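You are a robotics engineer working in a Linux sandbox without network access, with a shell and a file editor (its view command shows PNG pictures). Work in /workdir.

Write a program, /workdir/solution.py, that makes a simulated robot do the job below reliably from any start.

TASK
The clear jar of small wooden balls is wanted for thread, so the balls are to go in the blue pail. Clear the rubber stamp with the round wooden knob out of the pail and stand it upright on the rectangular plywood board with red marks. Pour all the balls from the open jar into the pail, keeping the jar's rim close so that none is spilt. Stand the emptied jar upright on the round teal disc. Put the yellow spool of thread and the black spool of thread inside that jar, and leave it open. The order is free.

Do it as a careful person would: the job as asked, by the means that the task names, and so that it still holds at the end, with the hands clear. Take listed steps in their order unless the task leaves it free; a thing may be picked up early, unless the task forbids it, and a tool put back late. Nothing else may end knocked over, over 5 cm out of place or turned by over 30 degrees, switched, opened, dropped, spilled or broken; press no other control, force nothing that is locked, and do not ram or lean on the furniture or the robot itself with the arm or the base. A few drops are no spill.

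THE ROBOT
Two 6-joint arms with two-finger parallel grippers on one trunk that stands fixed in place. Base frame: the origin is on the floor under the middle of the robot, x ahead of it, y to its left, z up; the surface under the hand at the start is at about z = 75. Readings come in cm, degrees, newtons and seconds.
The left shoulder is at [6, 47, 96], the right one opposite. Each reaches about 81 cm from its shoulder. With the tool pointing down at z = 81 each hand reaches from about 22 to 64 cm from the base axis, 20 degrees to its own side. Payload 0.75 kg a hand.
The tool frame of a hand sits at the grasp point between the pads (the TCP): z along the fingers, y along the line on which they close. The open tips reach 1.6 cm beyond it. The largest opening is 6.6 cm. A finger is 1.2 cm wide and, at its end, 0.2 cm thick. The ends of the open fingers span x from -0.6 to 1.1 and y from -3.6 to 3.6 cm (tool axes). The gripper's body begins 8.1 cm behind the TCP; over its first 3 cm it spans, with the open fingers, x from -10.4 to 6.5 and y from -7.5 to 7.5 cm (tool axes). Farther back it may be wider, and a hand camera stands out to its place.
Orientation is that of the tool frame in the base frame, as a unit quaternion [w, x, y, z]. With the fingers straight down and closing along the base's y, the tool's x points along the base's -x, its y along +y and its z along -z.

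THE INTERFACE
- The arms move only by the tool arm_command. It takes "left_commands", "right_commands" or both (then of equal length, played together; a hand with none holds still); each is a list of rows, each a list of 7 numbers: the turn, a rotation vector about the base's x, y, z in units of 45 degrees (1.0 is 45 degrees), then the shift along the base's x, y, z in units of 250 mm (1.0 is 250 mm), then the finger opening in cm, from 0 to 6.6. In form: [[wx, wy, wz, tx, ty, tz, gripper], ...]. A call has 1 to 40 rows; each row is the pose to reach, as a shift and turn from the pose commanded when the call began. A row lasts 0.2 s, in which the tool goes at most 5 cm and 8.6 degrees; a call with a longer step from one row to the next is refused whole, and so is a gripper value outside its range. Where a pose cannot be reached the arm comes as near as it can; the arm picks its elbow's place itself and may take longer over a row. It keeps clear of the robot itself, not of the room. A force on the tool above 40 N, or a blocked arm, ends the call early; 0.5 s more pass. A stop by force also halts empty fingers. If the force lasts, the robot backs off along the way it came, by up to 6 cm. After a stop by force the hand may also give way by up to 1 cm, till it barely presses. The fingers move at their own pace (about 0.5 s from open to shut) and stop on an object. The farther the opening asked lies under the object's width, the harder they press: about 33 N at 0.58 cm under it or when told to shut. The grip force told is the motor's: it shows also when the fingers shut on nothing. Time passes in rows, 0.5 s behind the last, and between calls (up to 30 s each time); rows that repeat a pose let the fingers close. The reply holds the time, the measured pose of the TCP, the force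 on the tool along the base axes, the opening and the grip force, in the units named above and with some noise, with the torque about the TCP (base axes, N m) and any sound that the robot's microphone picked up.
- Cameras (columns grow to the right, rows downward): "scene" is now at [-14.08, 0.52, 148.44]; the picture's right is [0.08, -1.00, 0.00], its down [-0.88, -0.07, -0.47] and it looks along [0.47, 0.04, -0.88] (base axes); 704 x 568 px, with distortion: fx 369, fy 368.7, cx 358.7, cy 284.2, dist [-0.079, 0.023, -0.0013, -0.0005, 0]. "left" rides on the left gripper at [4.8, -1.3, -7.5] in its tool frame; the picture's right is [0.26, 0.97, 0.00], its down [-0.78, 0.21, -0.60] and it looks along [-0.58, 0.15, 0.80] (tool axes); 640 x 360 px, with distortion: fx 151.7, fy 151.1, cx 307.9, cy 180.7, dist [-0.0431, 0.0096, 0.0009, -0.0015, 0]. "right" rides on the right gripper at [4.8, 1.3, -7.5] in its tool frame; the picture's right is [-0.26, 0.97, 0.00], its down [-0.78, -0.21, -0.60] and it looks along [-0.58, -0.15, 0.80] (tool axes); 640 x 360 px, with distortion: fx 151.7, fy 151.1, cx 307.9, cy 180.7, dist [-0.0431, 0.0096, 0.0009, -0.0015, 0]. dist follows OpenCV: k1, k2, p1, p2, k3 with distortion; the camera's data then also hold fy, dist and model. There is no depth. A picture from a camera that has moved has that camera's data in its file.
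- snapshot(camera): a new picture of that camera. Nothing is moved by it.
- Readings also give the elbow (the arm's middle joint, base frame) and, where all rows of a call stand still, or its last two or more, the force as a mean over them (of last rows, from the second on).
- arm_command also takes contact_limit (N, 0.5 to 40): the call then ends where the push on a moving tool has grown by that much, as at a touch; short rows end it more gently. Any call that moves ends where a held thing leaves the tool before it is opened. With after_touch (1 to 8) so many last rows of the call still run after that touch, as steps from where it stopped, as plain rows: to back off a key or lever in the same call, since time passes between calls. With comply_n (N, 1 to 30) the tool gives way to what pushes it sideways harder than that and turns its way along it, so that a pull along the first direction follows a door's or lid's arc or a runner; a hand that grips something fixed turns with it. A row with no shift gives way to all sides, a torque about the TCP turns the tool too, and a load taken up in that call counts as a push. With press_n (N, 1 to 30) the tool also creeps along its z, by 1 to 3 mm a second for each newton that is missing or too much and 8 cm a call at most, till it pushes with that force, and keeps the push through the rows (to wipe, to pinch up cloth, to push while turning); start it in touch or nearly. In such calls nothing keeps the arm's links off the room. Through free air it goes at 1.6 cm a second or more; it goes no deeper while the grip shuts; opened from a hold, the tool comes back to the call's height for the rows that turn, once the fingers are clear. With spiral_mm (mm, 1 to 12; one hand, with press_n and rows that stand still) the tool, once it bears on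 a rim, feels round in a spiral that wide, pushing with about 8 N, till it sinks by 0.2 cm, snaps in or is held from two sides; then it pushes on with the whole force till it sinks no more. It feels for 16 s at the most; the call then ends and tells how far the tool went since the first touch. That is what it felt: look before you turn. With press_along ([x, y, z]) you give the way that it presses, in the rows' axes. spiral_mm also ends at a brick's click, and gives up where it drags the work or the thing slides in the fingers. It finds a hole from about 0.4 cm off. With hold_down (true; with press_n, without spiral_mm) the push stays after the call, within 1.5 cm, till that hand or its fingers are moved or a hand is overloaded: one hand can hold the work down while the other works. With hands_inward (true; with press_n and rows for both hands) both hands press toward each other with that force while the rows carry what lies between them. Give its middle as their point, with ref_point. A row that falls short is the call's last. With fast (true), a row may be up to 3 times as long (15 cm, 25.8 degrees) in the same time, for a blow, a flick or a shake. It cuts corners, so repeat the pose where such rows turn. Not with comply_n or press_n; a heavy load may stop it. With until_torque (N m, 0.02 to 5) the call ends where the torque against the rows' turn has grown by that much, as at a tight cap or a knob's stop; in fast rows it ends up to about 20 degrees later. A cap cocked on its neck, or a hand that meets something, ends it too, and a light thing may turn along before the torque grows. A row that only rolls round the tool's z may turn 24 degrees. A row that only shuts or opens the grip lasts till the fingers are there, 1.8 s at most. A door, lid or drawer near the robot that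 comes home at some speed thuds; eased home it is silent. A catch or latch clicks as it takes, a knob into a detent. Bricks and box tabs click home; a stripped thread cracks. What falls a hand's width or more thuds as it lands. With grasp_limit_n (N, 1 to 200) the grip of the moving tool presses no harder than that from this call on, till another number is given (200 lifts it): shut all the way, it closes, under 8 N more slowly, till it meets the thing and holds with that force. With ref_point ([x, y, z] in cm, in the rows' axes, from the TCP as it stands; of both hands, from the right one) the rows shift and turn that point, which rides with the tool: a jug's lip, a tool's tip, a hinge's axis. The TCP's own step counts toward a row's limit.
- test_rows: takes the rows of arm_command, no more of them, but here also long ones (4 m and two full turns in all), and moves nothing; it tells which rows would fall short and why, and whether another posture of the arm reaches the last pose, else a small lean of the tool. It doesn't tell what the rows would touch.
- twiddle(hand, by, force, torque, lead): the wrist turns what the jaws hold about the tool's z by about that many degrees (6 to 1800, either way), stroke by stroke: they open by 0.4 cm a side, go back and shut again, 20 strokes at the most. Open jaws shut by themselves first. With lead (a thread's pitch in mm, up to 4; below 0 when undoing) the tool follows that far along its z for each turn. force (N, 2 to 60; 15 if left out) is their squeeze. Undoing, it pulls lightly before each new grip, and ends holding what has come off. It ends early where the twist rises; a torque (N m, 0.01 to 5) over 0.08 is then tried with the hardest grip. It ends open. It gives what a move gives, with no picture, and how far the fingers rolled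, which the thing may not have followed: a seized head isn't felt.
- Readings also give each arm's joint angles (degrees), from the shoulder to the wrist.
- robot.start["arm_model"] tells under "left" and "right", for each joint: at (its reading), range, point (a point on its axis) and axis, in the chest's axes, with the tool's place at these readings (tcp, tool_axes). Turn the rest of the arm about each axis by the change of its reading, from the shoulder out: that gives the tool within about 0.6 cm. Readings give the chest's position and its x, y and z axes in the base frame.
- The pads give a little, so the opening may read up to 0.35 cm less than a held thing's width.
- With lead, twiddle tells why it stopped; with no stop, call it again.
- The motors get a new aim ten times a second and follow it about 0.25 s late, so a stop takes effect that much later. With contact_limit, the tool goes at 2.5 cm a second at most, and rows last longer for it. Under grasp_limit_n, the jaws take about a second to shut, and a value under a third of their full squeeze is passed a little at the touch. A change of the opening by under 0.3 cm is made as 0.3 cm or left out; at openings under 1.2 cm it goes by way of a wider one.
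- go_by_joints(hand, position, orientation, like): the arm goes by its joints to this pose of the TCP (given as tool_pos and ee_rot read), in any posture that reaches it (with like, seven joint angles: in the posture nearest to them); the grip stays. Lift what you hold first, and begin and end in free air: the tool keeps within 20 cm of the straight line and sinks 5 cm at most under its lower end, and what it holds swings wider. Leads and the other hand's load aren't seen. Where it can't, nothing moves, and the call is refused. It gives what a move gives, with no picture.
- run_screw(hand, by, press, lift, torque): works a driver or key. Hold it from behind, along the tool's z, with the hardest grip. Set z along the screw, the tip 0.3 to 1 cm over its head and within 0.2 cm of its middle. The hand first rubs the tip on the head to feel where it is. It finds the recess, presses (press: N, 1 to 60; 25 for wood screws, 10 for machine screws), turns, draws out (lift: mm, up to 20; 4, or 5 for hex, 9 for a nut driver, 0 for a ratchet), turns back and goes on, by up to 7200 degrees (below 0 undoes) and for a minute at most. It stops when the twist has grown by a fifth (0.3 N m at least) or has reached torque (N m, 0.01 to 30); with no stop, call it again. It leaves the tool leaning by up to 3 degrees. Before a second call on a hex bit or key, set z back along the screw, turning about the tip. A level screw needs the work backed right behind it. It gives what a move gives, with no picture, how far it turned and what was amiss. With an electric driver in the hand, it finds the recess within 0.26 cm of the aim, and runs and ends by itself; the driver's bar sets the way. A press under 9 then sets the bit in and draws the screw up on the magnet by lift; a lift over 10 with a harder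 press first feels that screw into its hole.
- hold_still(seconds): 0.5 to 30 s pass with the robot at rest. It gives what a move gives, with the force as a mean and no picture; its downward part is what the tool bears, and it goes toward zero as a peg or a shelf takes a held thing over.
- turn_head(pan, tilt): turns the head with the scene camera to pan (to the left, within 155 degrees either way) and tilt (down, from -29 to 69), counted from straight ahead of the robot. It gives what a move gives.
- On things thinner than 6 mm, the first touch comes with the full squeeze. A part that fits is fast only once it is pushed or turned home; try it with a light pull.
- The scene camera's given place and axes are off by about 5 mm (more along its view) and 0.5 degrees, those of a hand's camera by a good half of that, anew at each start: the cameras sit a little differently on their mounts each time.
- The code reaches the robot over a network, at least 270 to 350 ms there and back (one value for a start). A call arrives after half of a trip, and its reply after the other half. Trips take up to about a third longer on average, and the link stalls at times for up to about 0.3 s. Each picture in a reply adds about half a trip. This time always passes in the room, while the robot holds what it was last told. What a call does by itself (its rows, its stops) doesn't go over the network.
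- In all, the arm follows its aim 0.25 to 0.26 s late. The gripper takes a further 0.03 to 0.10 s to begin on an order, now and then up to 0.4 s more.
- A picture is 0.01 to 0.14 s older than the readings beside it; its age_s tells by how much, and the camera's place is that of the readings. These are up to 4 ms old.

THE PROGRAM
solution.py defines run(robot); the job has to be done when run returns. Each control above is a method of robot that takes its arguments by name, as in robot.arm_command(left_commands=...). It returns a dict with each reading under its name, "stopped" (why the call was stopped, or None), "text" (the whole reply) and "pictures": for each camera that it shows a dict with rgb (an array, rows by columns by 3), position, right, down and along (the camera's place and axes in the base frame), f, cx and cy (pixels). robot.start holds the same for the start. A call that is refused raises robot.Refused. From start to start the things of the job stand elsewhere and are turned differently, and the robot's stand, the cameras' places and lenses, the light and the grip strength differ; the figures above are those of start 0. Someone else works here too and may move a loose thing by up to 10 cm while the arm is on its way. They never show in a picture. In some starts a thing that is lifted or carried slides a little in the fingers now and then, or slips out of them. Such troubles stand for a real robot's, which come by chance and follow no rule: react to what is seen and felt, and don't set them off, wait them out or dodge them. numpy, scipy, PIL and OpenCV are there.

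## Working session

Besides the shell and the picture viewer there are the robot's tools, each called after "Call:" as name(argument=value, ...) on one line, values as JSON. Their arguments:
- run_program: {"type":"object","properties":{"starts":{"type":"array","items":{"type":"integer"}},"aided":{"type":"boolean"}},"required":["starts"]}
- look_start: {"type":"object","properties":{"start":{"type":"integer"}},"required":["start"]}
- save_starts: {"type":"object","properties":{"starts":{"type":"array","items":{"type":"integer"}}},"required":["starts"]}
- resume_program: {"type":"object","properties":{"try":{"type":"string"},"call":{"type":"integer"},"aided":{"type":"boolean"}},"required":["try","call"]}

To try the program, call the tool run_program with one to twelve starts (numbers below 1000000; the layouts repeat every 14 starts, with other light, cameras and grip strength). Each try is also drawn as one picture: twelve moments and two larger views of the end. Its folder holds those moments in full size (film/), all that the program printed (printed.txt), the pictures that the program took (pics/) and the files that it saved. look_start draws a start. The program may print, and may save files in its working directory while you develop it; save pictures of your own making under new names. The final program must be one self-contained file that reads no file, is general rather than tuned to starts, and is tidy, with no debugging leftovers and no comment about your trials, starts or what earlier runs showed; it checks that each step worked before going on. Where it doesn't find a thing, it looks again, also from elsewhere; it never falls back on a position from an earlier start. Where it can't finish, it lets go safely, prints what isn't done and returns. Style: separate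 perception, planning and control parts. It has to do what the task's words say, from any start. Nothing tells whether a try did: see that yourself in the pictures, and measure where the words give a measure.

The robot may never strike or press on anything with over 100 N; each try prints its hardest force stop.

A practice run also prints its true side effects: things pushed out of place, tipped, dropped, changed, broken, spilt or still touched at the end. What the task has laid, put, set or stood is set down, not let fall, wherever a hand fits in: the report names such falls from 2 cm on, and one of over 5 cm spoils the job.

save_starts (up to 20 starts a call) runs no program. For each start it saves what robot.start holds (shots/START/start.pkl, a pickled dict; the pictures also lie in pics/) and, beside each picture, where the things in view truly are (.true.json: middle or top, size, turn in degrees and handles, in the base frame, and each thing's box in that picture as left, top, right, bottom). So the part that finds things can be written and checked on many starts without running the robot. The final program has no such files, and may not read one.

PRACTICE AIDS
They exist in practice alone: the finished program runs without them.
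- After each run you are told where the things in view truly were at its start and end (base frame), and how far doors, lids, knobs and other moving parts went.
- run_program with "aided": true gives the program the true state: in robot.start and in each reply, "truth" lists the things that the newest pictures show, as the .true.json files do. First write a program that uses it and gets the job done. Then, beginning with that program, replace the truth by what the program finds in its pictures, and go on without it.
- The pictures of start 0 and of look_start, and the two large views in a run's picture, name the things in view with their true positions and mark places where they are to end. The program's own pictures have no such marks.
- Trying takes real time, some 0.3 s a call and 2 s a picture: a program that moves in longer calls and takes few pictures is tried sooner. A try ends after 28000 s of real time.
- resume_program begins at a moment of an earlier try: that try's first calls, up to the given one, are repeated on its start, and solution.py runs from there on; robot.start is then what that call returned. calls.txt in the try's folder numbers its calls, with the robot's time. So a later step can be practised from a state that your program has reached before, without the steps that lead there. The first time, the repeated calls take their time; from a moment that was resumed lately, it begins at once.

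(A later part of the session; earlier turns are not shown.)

View /tmp/m.png

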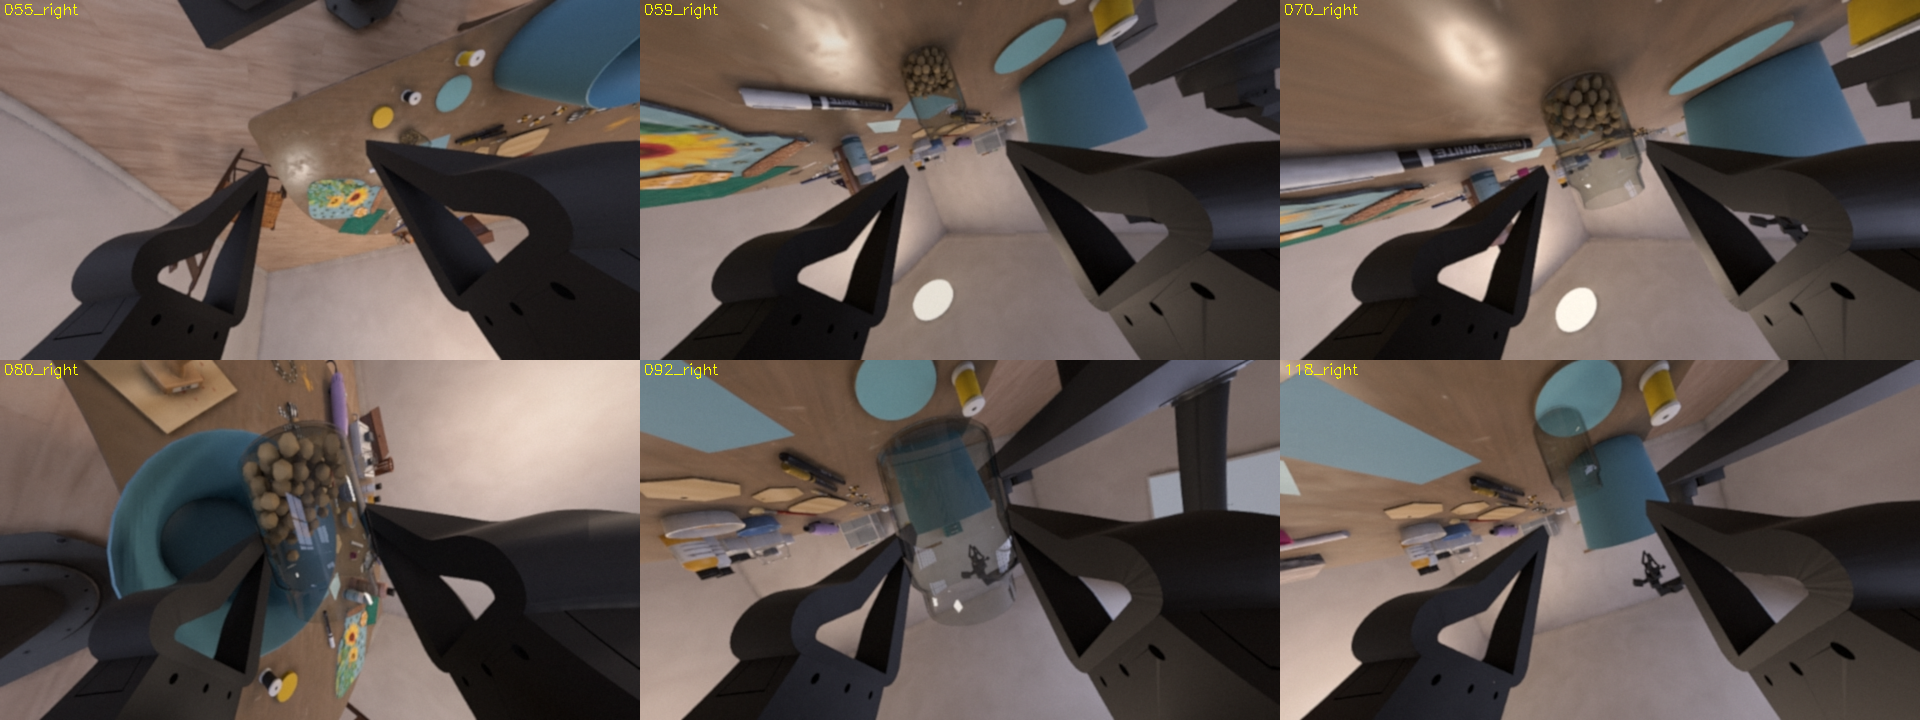

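```bash
cd /workdir; wc -l src/*.py; cat src/a_common.py src/c_planning.py
```

```text
  184 src/a_common.py
  542 src/b_perception.py
  315 src/c_planning.py
  252 src/d_control.py
  438 src/e_job.py
 1731 total
"""Empty the jar of wooden balls into the pail and keep the two thread spools in it.

Lengths are in cm and angles in degrees unless noted. Places are given in the frame in which
the head camera sees the table; each hand finds its own pose in that frame from its camera.
"""
from collections import Counter, namedtuple
from itertools import chain

import cv2
import numpy as np
from scipy.ndimage import gaussian_filter1d
from scipy.optimize import least_squares
from scipy.spatial.transform import Rotation

# Sizes of the things.
TABLE = 75.0
PAIL_RADIUS, PAIL_FOOT_RADIUS, PAIL_HEIGHT, PAIL_FLOOR = 9.55, 7.7, 17.0, 0.4
STAMP_BLOCK, STAMP_HEIGHT, KNOB_RADIUS, KNOB_HEIGHT = 1.85, 7.8, 1.55, 6.2
BOARD_LENGTH, BOARD_WIDTH, BOARD_HEIGHT = 16.0, 8.0, 0.6
DISC_RADIUS, DISC_HEIGHT = 4.5, 0.5
JAR_RADIUS, JAR_SHOULDER, JAR_HEIGHT, NECK_RADIUS, MOUTH_RADIUS = 2.88, 6.3, 8.0, 2.5, 2.28
SPOOL_RADIUS, SPOOL_HEIGHT, THREAD_RADIUS = 1.4, 4.3, 1.25
RIM = TABLE + PAIL_HEIGHT
SPOOLS = ("yellow", "black")

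# The gripper, in tool axes.
OPEN = 6.6
TIP = 1.6
PAD_X = 0.3

UP = np.array([0.0, 0.0, 1.0])


class Setback(Exception):
    """A step did not go as planned; it can be tried again after a new look."""


def label(name):
    return f"{name} spool" if name in SPOOLS else name


# ======================================================================================
# Geometry
# ======================================================================================

class Pose(namedtuple("Pose", "p R")):
    """A frame: origin p, and axes as the columns of R."""

    def to_world(self, points):
        return np.asarray(points, float) @ self.R.T + self.p

    def to_local(self, points):
        return (np.asarray(points, float) - self.p) @ self.R

    def carry(self, other):
        return Pose(self.to_world(other.p), self.R @ other.R)

    def inverse(self):
        return Pose(-self.p @ self.R, self.R.T)

    def shifted(self, shift):
        return Pose(self.p + shift, self.R)

    def blend(self, other, share):
        return Pose(self.p + share * (other.p - self.p),
                    turn(share * turn_of(other.R @ self.R.T)) @ self.R)


def turn(vector):
    """Rotation matrix of a rotation vector in radians."""
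    return cv2.Rodrigues(np.asarray(vector, float))[0]


def turn_of(matrix):
    return Rotation.from_matrix(matrix).as_rotvec()


def unit(vector):
    return vector / np.maximum(np.linalg.norm(vector, axis=-1, keepdims=True), 1e-9)


def square_to(direction):
    """Two unit vectors at right angles to a direction and to each other."""
    first = unit(np.cross(direction, [0.8, 0.6, 0.1]))
    return np.array([first, np.cross(direction, first)])


def at_height(place, z):
    return np.array([place[0], place[1], z])


def flat_distance(a, b):
    return float(np.hypot(a[0] - b[0], a[1] - b[1]))


def spaced(places, distance):
    """The places in their order, without those that are close to an earlier one."""
    earlier = []
    for place in places:
        if all(flat_distance(place, other) > distance for other in earlier):
            earlier.append(place)
            yield place


def ring(radius, z=0.0, count=12, span=(0, 360)):
    angles = np.radians(span[0] + (span[1] - span[0]) * (np.arange(count) + 0.5) / count)
    return np.column_stack([radius * np.cos(angles), radius * np.sin(angles), np.full(count, z)])


def lattice(*axes):
    return np.stack(np.meshgrid(*axes, indexing="ij"), -1).reshape(-1, len(axes))


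def lathe(*profile):
    """Points on a round body whose profile is given as pairs of radius and height."""
    return np.vstack([ring(radius, z, 32) for radius, z in profile])


def finger_points(opening, length=9.5, step=1.0):
    """Edges of the two wedge-shaped fingers, in tool axes."""
    points = []
    for back in np.arange(0.0, length + 1e-6, step):
        half = 0.55 + 0.28 * min(back, 7.0)
        for out in (0.05 * back, 0.1 + 0.39 * min(back, 6.6)):
            points += [(PAD_X + a * half, b * (opening / 2 + out), TIP - back)
                       for a in (-1, 0, 1) for b in (-1, 1)]
    return np.array(points)


# A thing in its own frame, which has z up from its foot: the radius and height of the space it takes,
# and its convex parts.
Body = namedtuple("Body", "radius height parts")
BODIES = {
    "stamp": Body(3.5, STAMP_HEIGHT, [
        np.vstack([lattice([-1.55, 1.55], [-2.85, 2.85], [0.45, STAMP_BLOCK]),
                   lattice([-1.35, 1.35], [-3.05, 3.05], [0.45, STAMP_BLOCK]),
                   lattice([-1.4, 1.4], [-2.85, 2.85], [0.0])]),
        lathe((0.75, 3.7), (1.3, 5.2), *[(KNOB_RADIUS * np.cos(a), KNOB_HEIGHT + KNOB_RADIUS * np.sin(a))
                                         for a in np.radians(np.arange(-20, 91, 10))])]),
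    "jar": Body(JAR_RADIUS, JAR_HEIGHT,
                [lathe((JAR_RADIUS, 0.0), (JAR_RADIUS, JAR_SHOULDER), (NECK_RADIUS, JAR_HEIGHT))]),
    **dict.fromkeys(SPOOLS, Body(SPOOL_RADIUS, SPOOL_HEIGHT, [
        lathe((radius, low), (radius, high)) for radius, low, high in
        ((SPOOL_RADIUS, 0.0, 0.35), (THREAD_RADIUS, 0.65, 3.65), (SPOOL_RADIUS, 3.95, SPOOL_HEIGHT))]))}

# How a thing can come to rest, as the tilt of its axis and its roll about that axis: on a level
# support, or leaning on the pail's wall.
UPRIGHT, ON_SIDE, ON_END = (0, 0), (90, 0), (109, 90)
RESTS = [UPRIGHT, ON_SIDE, ON_END]
LEANING = [(40, 0), (52, 0), (64, 0), (76, 0), (60, 90), (80, 90)]


def standing(foot, heading=0.0):
    return Pose(np.asarray(foot, float), turn(np.radians(heading) * UP))


def resting(name, place, heading, rest):
    """The frame of a thing that has tipped toward the heading and has its middle over the place."""
    tilt, roll = np.radians(rest)
    thing = Pose(np.zeros(3), turn(np.radians(heading) * UP) @ turn([0, tilt, 0]) @ turn(roll * UP))
    return thing.shifted(place - place_of(name, thing))


def place_of(name, thing):
    """The point of a thing's support that lies under its middle."""
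    body = BODIES[name]
    return at_height(thing.to_world(body.height / 2 * UP), thing.to_world(np.vstack(body.parts))[:, 2].min())


def rest_of(thing):
    return round(np.degrees(np.arccos(min(thing.R[2, 2], 1)))), 90 * int(abs(thing.R[2, 1]) > 0.5)


def is_upright(thing):
    return thing.R[2, 2] > 0.9


def direction_of(vector):
    return np.degrees(np.arctan2(vector[1], vector[0]))


def heading_of(pose):
    """The direction of a tool that closes sideways."""
    return direction_of(np.cross(pose.R[:, 1], UP))

# ======================================================================================
# Planning
# ======================================================================================

SHOULDERS = {"left": np.array([6.0, 47.0, 96.0]), "right": np.array([6.0, -47.0, 96.0])}
UPPER_ARM, UPPER_ARM_BEND, FOREARM, HAND_LENGTH = 30.59, np.radians(11.24), 30.0, 19.98
JOINT_RANGES = np.array([(-175, 175), (-104, 70), (34, 178), (-175, 175), (-105, 126), (-175, 175)])

# The wrist is bent one way to reach down and the other way to reach ahead.
DOWN, AHEAD = 1, -1

# The gap that the hand keeps on its way from place to place.
AMPLE = 2.5

# The hands work between the platform that carries the arms and tall things at the back of the table.
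PLATFORM_TO, PLATFORM_TOP = 19.0, 84.0
CLUTTER_FROM, CLUTTER_TOP = 63.0, 93.0

# Roll and pitch of the tool while pouring; the dip keeps the gripper's body above the pail's rim.
TILTING = ((0, 5), (45, 15), (75, 25), (100, 30))
POURING = ((125, 30), (150, 25), (165, 14), (172, 2), (176, -10))
POUR_ROOM = 3.2

# Where a tipped thing can be pinched, in its own frame, and along which of its axes the fingers close.
TOPS = {"stamp": KNOB_HEIGHT, **dict.fromkeys(SPOOLS, SPOOL_HEIGHT - SPOOL_RADIUS)}
PINCHES = {"stamp": [*[((0, 0, KNOB_HEIGHT), axis) for axis in (0, 1)],
                     *[((0, y, STAMP_BLOCK / 2), axis) for y in (-2.3, 2.3) for axis in (0, 2)]],
           **dict.fromkeys(SPOOLS, [((0, 0, SPOOL_HEIGHT / 2), 1)])}
PINCH_DEPTH, PINCH_OPENING = 0.9, 6.0


class Grip(namedtuple("Grip", "name wrist load")):
    """A way to hold a thing; load is the thing's frame in tool axes."""

    def at(self, thing):
        """The tool's pose when the thing has this frame."""
        return thing.carry(self.load.inverse())

    def outline(self):
        body = BODIES[self.name]
        return self.load.to_world(np.vstack([ring(body.radius, z) for z in np.linspace(0, body.height, 5)]))


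def grips(name, wrist, pitches, height, depth):
    """Grips that put the point at this height on an upright thing's axis this far along the fingers."""
    return [Grip(name, wrist, pinching(height * UP, 0, pitch, depth).inverse()) for pitch in pitches]


def pinching(point, heading, pitch, depth):
    axes = tool_axes(heading, pitch)
    return Pose(point - axes @ [PAD_X, 0, depth], axes)


def tool_axes(heading, pitch, roll=0.0):
    """Fingers toward the heading, pitched below the level, closing sideways unless rolled."""
    return (turn(np.radians(heading) * UP) @ turn([0, np.radians(90 + pitch), 0])
            @ turn(np.radians(roll) * UP))


def pitch_of(pose):
    return np.degrees(np.arctan2(-pose.R[2, 2], -pose.R[2, 0]))


def bearing(arm, place):
    return direction_of(place - SHOULDERS[arm.hand])


def hand_points(opening):
    """The outline of fingers, rail, camera bracket, hand camera and wrist, in tool axes."""
    return np.vstack([
        finger_points(opening, step=1.35),
        lattice([-1.8, 1.8], np.linspace(-7.5, 7.5, 11), [-8.1, -10.3]),
        lattice([-4.0, 2.8], np.linspace(-3, 3, 5), [-8.1, -10.3]),
        lattice(np.linspace(-10.6, -5.0, 5), np.linspace(-2.9, 2.9, 5), [-9.5]),
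        lattice([-11.7], np.linspace(-2.9, 2.9, 5), [-11.0, -12.4, -13.7]),
        lattice([4.3, 6.5], np.linspace(-2.5, 2.5, 4), [-7.1, -9.3]),
        *[ring(3.5, z) for z in np.arange(-24.0, -11.0, 2.0)]])


def joint_angles(arm, wrist, pose):
    """The six joint angles for a tool pose; a pose out of reach gives the stretched arm."""
    pose = arm.as_read(pose)
    reach = pose.p - HAND_LENGTH * pose.R[:, 2] - SHOULDERS[arm.hand]
    length = np.clip(np.linalg.norm(reach), 1.0, UPPER_ARM + FOREARM - 0.01)
    yaw, lean = np.arctan2(reach[1], reach[0]), np.arctan2(np.hypot(*reach[:2]), reach[2])
    upper = lean - np.arccos((UPPER_ARM ** 2 + length ** 2 - FOREARM ** 2) / (2 * UPPER_ARM * length))
    fore = lean + np.arccos((FOREARM ** 2 + length ** 2 - UPPER_ARM ** 2) / (2 * FOREARM * length))
    rest = (turn(yaw * UP) @ turn([0, fore, 0])).T @ pose.R
    side = 1 if arm.hand == "right" else -1
    return np.degrees([side * yaw, upper - UPPER_ARM_BEND, fore - upper + UPPER_ARM_BEND,
                       side * np.arctan2(wrist * rest[1, 2], wrist * rest[0, 2]),
                       wrist * np.arccos(np.clip(rest[2, 2], -1, 1)),
                       side * np.arctan2(wrist * rest[2, 1], -wrist * rest[2, 0])])


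def steps(poses, length=3.0, angle=6.0):
    """The way through these poses in short steps, without the first pose."""
    path = []
    for start, end in zip(poses, poses[1:]):
        count = int(np.ceil(max(np.linalg.norm(end.p - start.p) / length, 1e-3,
                                np.degrees(np.linalg.norm(turn_of(end.R @ start.R.T))) / angle)))
        path += [start.blend(end, (k + 1) / count) for k in range(count)]
    return path


def ease(arm, wrist, path):
    """Degrees that the joints keep from their limits, from a straight wrist and from a flip."""
    angles = np.array([joint_angles(arm, wrist, pose) for pose in path])
    return min((angles - JOINT_RANGES[:, 0]).min(), (JOINT_RANGES[:, 1] - angles).min(),
               np.abs(angles[:, 4]).min() - 12, 60 - np.abs(np.diff(angles, axis=0)).max(initial=0))


def room(outline, path, things):
    """The least gap along a path between points that ride on the tool and the things."""
    points = np.array([pose.to_world(outline) for pose in path])
    gap = min(points[..., 2].min() - TABLE,
              np.maximum(points[..., 0] - PLATFORM_TO, points[..., 2] - PLATFORM_TOP).min(),
              np.maximum(CLUTTER_FROM - points[..., 0], points[..., 2] - CLUTTER_TOP).min())
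    for name, foot in things.items():
        out, up = np.linalg.norm((points - foot)[..., :2], axis=-1), points[..., 2] - foot[2]
        if name == "pail":
            off = out - np.interp(up, [0, PAIL_HEIGHT], [PAIL_FOOT_RADIUS, PAIL_RADIUS])
            side = np.sign([[flat_distance(pose.p, foot) - PAIL_RADIUS] for pose in path])
            beside = np.where([[pose.p[2] < RIM] for pose in path], side * off, np.abs(off))
            gap = min(gap, np.where(up < PAIL_HEIGHT, beside, np.hypot(off, up - PAIL_HEIGHT)).min())
        elif name in BODIES:
            gap = min(gap, np.hypot(np.maximum(out - BODIES[name].radius, 0),
                                    np.maximum(up - BODIES[name].height, 0)).min())
    return gap


def without(things, *names):
    return {name: place for name, place in things.items() if name not in names}


def support(place, things):
    """The place at the height of what lies under it."""
    for name, radius, height in (("pail", PAIL_FOOT_RADIUS, PAIL_FLOOR), ("disc", DISC_RADIUS, DISC_HEIGHT),
                                 ("board", BOARD_WIDTH / 2, BOARD_HEIGHT)):
        if name in things and flat_distance(place, things[name]) < radius:
            return at_height(place, TABLE + height)
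    return at_height(place, TABLE)


def retreat_from(pose):
    """The pose straight above from which the hand is free to turn, even out of the pail."""
    return Pose(at_height(pose.p, max(pose.p[2] + 5, RIM - 3)), pose.R)


def merit_of(arm, wrist, outline, path, things, least):
    """How well a path suits the arm and the room around it; below zero it is too tight."""
    gap = room(outline, path, things)
    spare = ease(arm, wrist, path) if gap >= least else -1
    return 1 + min(gap, AMPLE) + min(spare, 8) / 16 + min(spare, 24) / 60 if spare >= 0 else -1.0


def best_of(options):
    """The pair of merit and plan with the highest merit."""
    return max(options, key=lambda option: option[0])


def best_reach(arm, grip, place, opening, things):
    """Merit and frame of the best heading for the grip on a thing that stands at this place."""
    outline, options = hand_points(opening), []
    for swing in range(-140, 141, 10):
        thing = standing(place, bearing(arm, place) + swing)
        pose = grip.at(thing)
        back = [pose.shifted(-k * pose.R[:, 2]) for k in (8, 6, 4, 2)] if grip.wrist == AHEAD else []
        path = [*back, pose, *steps([pose, retreat_from(pose)])]
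        options.append((merit_of(arm, grip.wrist, outline, path, things, 0.4) - abs(swing) / 150, thing))
    return best_of(options)


def plan_reach(arm, grip, place, opening, things):
    merit, thing = best_reach(arm, grip, place, opening, things)
    if merit < 0:
        raise Setback(f"there is no room for the hand with the {label(grip.name)}")
    return thing


def choose_grip(arm, candidates, opening, *sites):
    """The grip that suits all sites (place, things around it); earlier candidates are preferred."""
    scores = [min(best_reach(arm, grip, place, opening, things)[0] for place, things in sites)
              - 0.15 * rank for rank, grip in enumerate(candidates)]
    return candidates[int(np.argmax(scores))]


def plan_route(arm, wrist, outline, start, goal, things):
    """Up, across at the lowest height that clears everything, and down; None if there is no way.

    Up there the fingers are raised as far as the joints need it. Failing that, the way is a slope.
    """
    steepest, (low, high) = max(pitch_of(start), pitch_of(goal)), sorted([start.p[2], goal.p[2]])
    at_ends = ease(arm, wrist, [start]), ease(arm, wrist, [goal])
    for needed in np.minimum([6.0, 0.5], min(at_ends) - 0.5):
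        for height in np.r_[high + np.arange(0, 32, 2), np.arange(high - 3, low - 3, -3)]:
            for pitch in steepest - np.arange(0, 42, 3):
                across = [Pose(at_height(end.p, max(height, end.p[2])),
                               tool_axes(heading_of(end), min(pitch_of(end), pitch)))
                          for end in (start, goal)]
                if room(outline, across[:1] + steps(across), things) < AMPLE:
                    break
                if ease(arm, wrist, steps([start, *across, goal])) >= needed:
                    return across + [goal]
    return None


def low_hand_points():
    """The hand without its fingertips, which come close to the support of a lying thing."""
    points = hand_points(PINCH_OPENING)
    return points[points[:, 2] < TIP - 2]


def plan_righting(arm, name, thing, places, things):
    """For a thing that lies flat: a grip near its top and a frame to stand it in at one of the places."""
    def option(place, spin, lying, raised):
        heading = direction_of(thing.R[:, 2]) + spin
        start = pinching(thing.to_world(TOPS[name] * UP), heading, lying, PINCH_DEPTH)
        grip = Grip(name, DOWN, start.inverse().carry(thing))
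        swing = bearing(arm, place) - bearing(arm, start.p)
        goal = Pose(start.p, tool_axes(heading + swing, raised)).carry(grip.load)
        goal = goal.shifted(place - place_of(name, goal))
        end = grip.at(goal)
        path = [start, *steps([start, retreat_from(start), retreat_from(end), end])]
        return merit_of(arm, DOWN, low_hand_points(), path, things, 1.2), (grip, goal)

    for place in places:
        merit, plan = best_of([option(place, 0, 130, 40), option(place, 180, 45, 135)])
        if merit > 2.5:
            return plan
    return None


def plan_pinches(arm, name, thing, things):
    """Grips from above on a tipped thing, the best first; the closing fingers draw it to their middle."""
    outline, options = low_hand_points(), []

    def option(point, axis, spin, skew, pitch, aside):
        pose = pinching(point, direction_of(axis) + spin + skew, pitch, PINCH_DEPTH)
        pose = pose.shifted(aside * pose.R[:, 1])
        merit = merit_of(arm, DOWN, outline, [pose, *steps([pose, retreat_from(pose)])], things, -0.3)
        return merit * (1 - axis[2] ** 2) - abs(skew) / 100 - abs(aside) / 4, pose

    variants = lattice((0, -15, 15, -30, 30), (90, 80, 70, 64, 58, 52), (0, -0.5, 0.5, -1, 1))
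    for site, axis in PINCHES[name]:
        if abs(thing.R[2, axis]) < 0.72 and site[1] * thing.R[2, 1] > -1:
            for spin in (-90, 90):
                options.append(best_of(option(thing.to_world(site), thing.R[:, axis], spin, *variant)
                                       for variant in variants))
    return [Grip(name, DOWN, pose.inverse().carry(thing))
            for merit, pose in sorted(options, key=lambda option: -option[0]) if merit >= 0]


def plan_relaying(arm, name, thing, free_places, things):
    """A grip on a tipped thing, and a frame to lay it down in from which it can be stood up."""
    places = sorted(free_places, key=lambda place: abs(flat_distance(place, SHOULDERS[arm.hand]) - 36))[:24:2]
    centred = thing.shifted(-place_of(name, thing))
    for grip in plan_pinches(arm, name, thing, things):
        outline = np.vstack([hand_points(PINCH_OPENING), grip.outline()])
        start = retreat_from(grip.at(thing))
        if not plan_route(arm, DOWN, outline, start, arm.parking(DOWN), things):
            continue
        for place in places:
            for heading in bearing(arm, place) + np.array([90, -90, 70, -70, 110, -110]):
                goal = standing(place, heading - direction_of(thing.R[:, 2])).carry(centred)
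                end = grip.at(goal)
                if (merit_of(arm, DOWN, low_hand_points(), [end, retreat_from(end)], things, 1.2) > 2.5
                        and all(plan_righting(arm, name, resting(name, place, heading + skew, ON_SIDE),
                                              [place], things) for skew in (0, -15, 15))
                        and plan_route(arm, DOWN, outline, start, retreat_from(end), things)):
                    return grip, goal
    raise Setback(f"the {label(name)} lies where the hand cannot stand it up")


def plan_view(arm, point, heading, steepest, distance, things):
    """The way to a pose whose camera sees a point just clear of the fingers; None if there is none."""
    outline = arm.outline()
    for farther, swing, pitch in lattice((0, 4), (0, -30, 30, -60, 60), range(steepest, 40, -4)):
        axes = tool_axes(heading + swing, pitch)
        pose = Pose(point - axes @ (arm.mount.p + [0, 0, distance + farther]), axes)
        if ease(arm, DOWN, [pose]) > 12 and room(outline, [pose, retreat_from(pose)], things) > 1.5:
            return plan_route(arm, DOWN, outline, arm.pose, pose, things)
    return None


def plan_pour(arm, grip, pail):
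    """Tool poses that turn the jar over, its lip as near the pail's middle and rim as the hand allows.

    Till the balls are about to roll, the whole hand stays above the rim.
    """
    mouth = grip.load.to_world(ring(MOUTH_RADIUS, JAR_HEIGHT, 24))
    outline = np.vstack([hand_points(2 * JAR_RADIUS), grip.outline()])
    lips = sorted(lattice(np.arange(-5.0, -1.9, 0.5), [0], RIM + np.arange(1, 18, 0.5)),
                  key=lambda lip: lip[2] - lip[0])

    def pouring(roll, pitch, above):
        axes = tool_axes(0, pitch, roll)
        lowest = min(mouth @ axes.T, key=lambda point: point[2])
        for lip in lips:
            pose = Pose(lip - lowest, axes)
            if room(outline, [pose], {"pail": TABLE * UP}) >= POUR_ROOM:
                break
        return pose.shifted(above * max(RIM + POUR_ROOM - pose.to_world(outline)[:, 2].min(), 0) * UP)

    local = ([pouring(*turns, True) for turns in TILTING] + [pouring(*turns, False) for turns in POURING])
    options = []
    for swing in range(-50, 51, 10):
        frame = Pose(at_height(pail, 0), turn(np.radians(bearing(arm, pail) + swing) * UP))
        poses = [frame.carry(pose) for pose in local]
        options.append((min(ease(arm, AHEAD, poses[:1] + steps(poses)), 12) - abs(swing) / 20, poses))
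    score, poses = best_of(options)
    if score < -2:
        raise Setback("the arm cannot turn the jar over the pail")
    return poses[:len(TILTING)], poses[len(TILTING):]
```

```bash
cd /workdir; cat src/d_control.py
```

```text
# ======================================================================================
# Control
# ======================================================================================

PARKING = {DOWN: (24.0, 112.0, 88.0), AHEAD: (38.0, 102.0, 5.0)}  # ahead of shoulder, height, pitch

# A hand on its way down has met something when it falls this far behind against the lesser
# of these forces, or when it feels the greater.
STALL, BEARING, FIRM = 0.85, 3.0, 18.0


class Arm:
    """One arm with its hand camera. Its pose is the motors' reading, corrected by that camera.

    things holds the place of each thing on the table; the arm avoids them and notes those it moves.
    """

    def __init__(self, robot, hand, things):
        self.robot, self.hand, self.things = robot, hand, things
        self.opening, self.held = OPEN, None
        self.held_width, self.taken_at, self.slid = 0.0, None, False
        self.error, self.located_at = np.zeros(6), None
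        self.update(robot.start)
        view = View(robot.start["pictures"][hand])
        self.stated_mount = self.mount = self.read.inverse().carry(view.pose)
        self.mount_fit, self.table = 0.5, None
        self.calibrate(view)

    def update(self, reply):
        w, x, y, z = reply[f"{self.hand}_ee_rot"]
        self.read = Pose(np.array(reply[f"{self.hand}_tool_pos"], float),
                         Rotation.from_quat([x, y, z, w]).as_matrix())
        self.joints = np.array(reply[f"{self.hand}_joint angles"], float)
        self.width = reply[f"{self.hand}_gripper_width"]
        self.squeeze = reply[f"{self.hand}_gripper_force"]
        self.upward_force = reply[f"{self.hand}_force"][2]

    def corrected(self, error):
        return Pose(self.read.p + error[3:], turn(error[:3]) @ self.read.R)

    def as_read(self, pose):
        return Pose(pose.p - self.error[3:], turn(self.error[:3]).T @ pose.R)

    @property
    def pose(self):
        return self.corrected(self.error)

    @property
    def wrist(self):
        return DOWN if self.joints[5] > 0 else AHEAD

    def outline(self):
        points = hand_points(self.width)
        return np.vstack([points, self.held.outline()]) if self.held else points

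    def load(self):
        """The frame of the thing in the hand."""
        return self.pose.carry(self.held.load)

    def calibrate(self, view):
        """Keep the best fit of the camera's mount to the open fingertips."""
        if self.width > OPEN - 0.1 and self.mount_fit < 0.9:
            shift, fit = find_camera_mount(view, self.read)
            if fit > self.mount_fit:
                self.mount, self.mount_fit = self.stated_mount.shifted(shift), fit

    def look(self, survey=None):
        """A picture from the hand; with a survey, the hand also finds its own pose in it."""
        view = View(self.robot.snapshot(camera=self.hand)["pictures"][self.hand])
        self.read = view.pose.carry(self.stated_mount.inverse())
        self.calibrate(view)
        view.pose = self.pose.carry(self.mount)
        for side in (1, -1):
            finger = finger_points(self.width, length=7.0)
            finger = np.vstack([finger[finger[:, 1] * side > 0],
                                lattice([-4.0], side * (self.width / 2 + np.array([0.4, 7.0])), [-8.0])])
            view.hide(self.pose.to_world(finger))
        if survey is not None:
            self.locate(view, survey)
        if self.table is None:
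            self.table = table_colour(view)
        view.table = self.table
        return view

    def locate(self, view, survey):
        """Update the pose correction, trusting the old one the less the more the joints have turned."""
        change = 90.0 if self.located_at is None else np.abs(self.joints - self.located_at).max()
        spread = np.repeat([np.radians(min(0.5 + change / 24, 4.0)), min(0.15 + change / 120, 0.9)], 3)
        error = locate_hand(view, survey, lambda e: self.corrected(e).carry(self.mount), self.error, spread)
        if error is not None:
            self.error, self.located_at = error, self.joints
            view.pose = self.pose.carry(self.mount)

    def level(self, view, point, height):
        """Correct the hand's height by a point that it sees and whose true height is known."""
        self.error[5] += np.clip(height - point[2], -1.6, 1.6)
        view.pose = self.pose.carry(self.mount)
        return at_height(point, height)

    def command(self, rows, **options):
        reply = self.robot.arm_command(**{f"{self.hand}_commands": rows}, **options)
        self.update(reply)
        self.check_hold()
        if reply["stopped"]:
            raise Setback(f"the {self.hand} hand was stopped ({reply['stopped']})")

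    def check_hold(self):
        """Notice by the fingers' opening and squeeze that the held thing has slid or is gone."""
        if not self.held or (abs(self.width - self.held_width) < 0.35 and self.squeeze > 5):
            return
        self.update(self.robot.hold_still(seconds=0.5))
        name = self.held.name
        if self.width < 1.0:
            self.note_left()
            raise Setback(f"the {label(name)} slipped out of the fingers")
        if abs(self.width - self.held_width) >= 0.35 and not self.slid:
            self.held_width, self.slid = self.width, True
            raise Setback(f"the {label(name)} has slid in the fingers")

    def row(self, pose):
        """The row that takes the hand from where it is to the pose."""
        rotation = turn_of(self.as_read(pose).R @ self.read.R.T)
        return [*map(float, np.degrees(rotation) / 45), *map(float, (pose.p - self.pose.p) / 25),
                float(self.opening)]

    def move(self, *poses, pace=1.0):
        poses = list(poses)
        while poses:
            path = []
            while poses and len(path) < 22:
                start = path[-1] if path else self.pose
                leg = steps([start, poses[0]], 3.5 * pace, 6.0 * pace)
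                if len(path) + len(leg) <= 22:
                    poses.pop(0)
                path = (path + leg)[:22]
            self.command([self.row(pose) for pose in path])
            if np.linalg.norm(path[-1].p - self.pose.p) > 4.5:
                raise Setback(f"the {self.hand} hand falls short of its way")

    def settle(self, pose, tolerance=0.2, pace=0.5):
        """Move to the pose, then make up for what the soft joints leave undone."""
        for _ in range(5):
            if np.linalg.norm(pose.p - self.pose.p) < tolerance:
                return
            self.move(pose, pace=pace)
        if np.linalg.norm(pose.p - self.pose.p) > tolerance + 0.6:
            raise Setback(f"the {self.hand} hand does not get to its place")

    def travel(self, goal):
        route = plan_route(self, self.wrist, self.outline(), self.pose, goal, self.things)
        if route is None:
            raise Setback(f"there is no free way for the {self.hand} hand")
        self.move(*route)

    def parking(self, wrist):
        ahead, height, pitch = PARKING[wrist]
        return Pose(at_height(SHOULDERS[self.hand] + [ahead, 0, 0], height), tool_axes(0, pitch))

    def park(self):
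        """Go out of the head camera's sight of the table."""
        if np.linalg.norm(self.pose.p - self.parking(self.wrist).p) > 6:
            self.travel(self.parking(self.wrist))

    def bend_wrist(self, wrist):
        """Change over to the other posture of the wrist, away from the things."""
        if self.wrist != wrist:
            self.park()
            like = np.insert(joint_angles(self, wrist, self.parking(wrist)), 2, 0.0)
            goal = self.as_read(self.parking(wrist))
            quaternion = np.roll(Rotation.from_matrix(goal.R).as_quat(), 1)
            self.update(self.robot.go_by_joints(hand=self.hand, position=goal.p.tolist(),
                                                orientation=quaternion.tolist(), like=like.tolist()))

    def set_opening(self, opening):
        self.opening = min(opening, OPEN)
        self.command([self.row(self.pose)] * 2)

    def grasp(self, grip, thing, widths):
        """Shut the fingers on the thing; their opening must then lie between the two widths."""
        before = self.opening
        self.set_opening(0.0)
        if not widths[0] < self.width < widths[1]:
            self.set_opening(before)
            raise Setback(f"the fingers did not take the {label(grip.name)}")
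        load = self.pose.inverse().carry(thing)
        self.held = grip._replace(load=load.shifted((grip.load.p - load.p) * [0, 1, 0]))
        self.held_width, self.taken_at, self.slid = self.width, self.pose, False
        del self.things[grip.name]

    def note_left(self):
        """The held thing stays behind, on what is under it."""
        self.things[self.held.name] = support(place_of(self.held.name, self.load()), self.things)
        self.held = None

    def release_in_mouth(self):
        """Open the fingers a little; where they wedge in the jar's mouth, shut them and try higher up."""
        opening = self.width + 0.55
        self.note_left()
        for _ in range(4):
            self.set_opening(opening)
            if self.width > opening - 0.15:
                return
            self.set_opening(0.0)
            self.settle(self.pose.shifted(0.7 * UP), 0.3)
        raise Setback("the fingers have no room to open")

    def sink(self, pose, start):
        """Go down from this far above the pose in small steps; True if something holds the hand up."""
        self.settle(pose.shifted((start + 1.8) * UP), 0.5)
        self.move(pose.shifted(start * UP), pace=0.5)
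        behind = 0.0
        while self.upward_force < FIRM and behind < (STALL if self.upward_force > BEARING else 2 * STALL):
            height = self.pose.p[2]
            if height < pose.p[2] + 0.1:
                return False
            step = min(0.35, height - pose.p[2])
            self.move(Pose(at_height(pose.p, height - step), pose.R))
            behind = max(behind + step - 1.3 * (height - self.pose.p[2]), 0.0)
        return True

    def unload(self):
        """Stop pressing down, so that the hand does not drop or scrape when it lets go."""
        for _ in range(3):
            self.move(self.pose.shifted(0.4 * UP))
            if self.upward_force < 2 * BEARING:
                return

    def set_down(self, pose, early=2.4):
        """Lower the held thing till it bears on its support, at most this much above the pose, and let go."""
        self.slid = True  # The support may push the thing up between the fingers; that is no cause to stop.
        self.sink(pose.shifted(-3.5 * UP), early + 3.5)
        if self.pose.p[2] > pose.p[2] + early + 0.2:
            raise Setback(f"the {label(self.held.name)} meets something on its way down")
        self.unload()
        self.note_left()
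        self.set_opening(OPEN)
        self.withdraw()

    def put_back(self):
        """Set the held thing down where it was taken."""
        if flat_distance(self.pose.p, self.taken_at.p) > 3:
            self.travel(self.taken_at.shifted(8 * UP))
        self.set_down(self.taken_at, 4.0)

    def withdraw(self):
        """Take the fingers off the thing between them, or lift what they hold."""
        pose = self.pose
        if self.wrist == DOWN:
            self.move(retreat_from(pose), pace=0.5)
        else:
            self.move(pose.shifted(5 * UP if self.held else 3.5 * UP - 4 * pose.R[:, 2]), pace=0.5)
```

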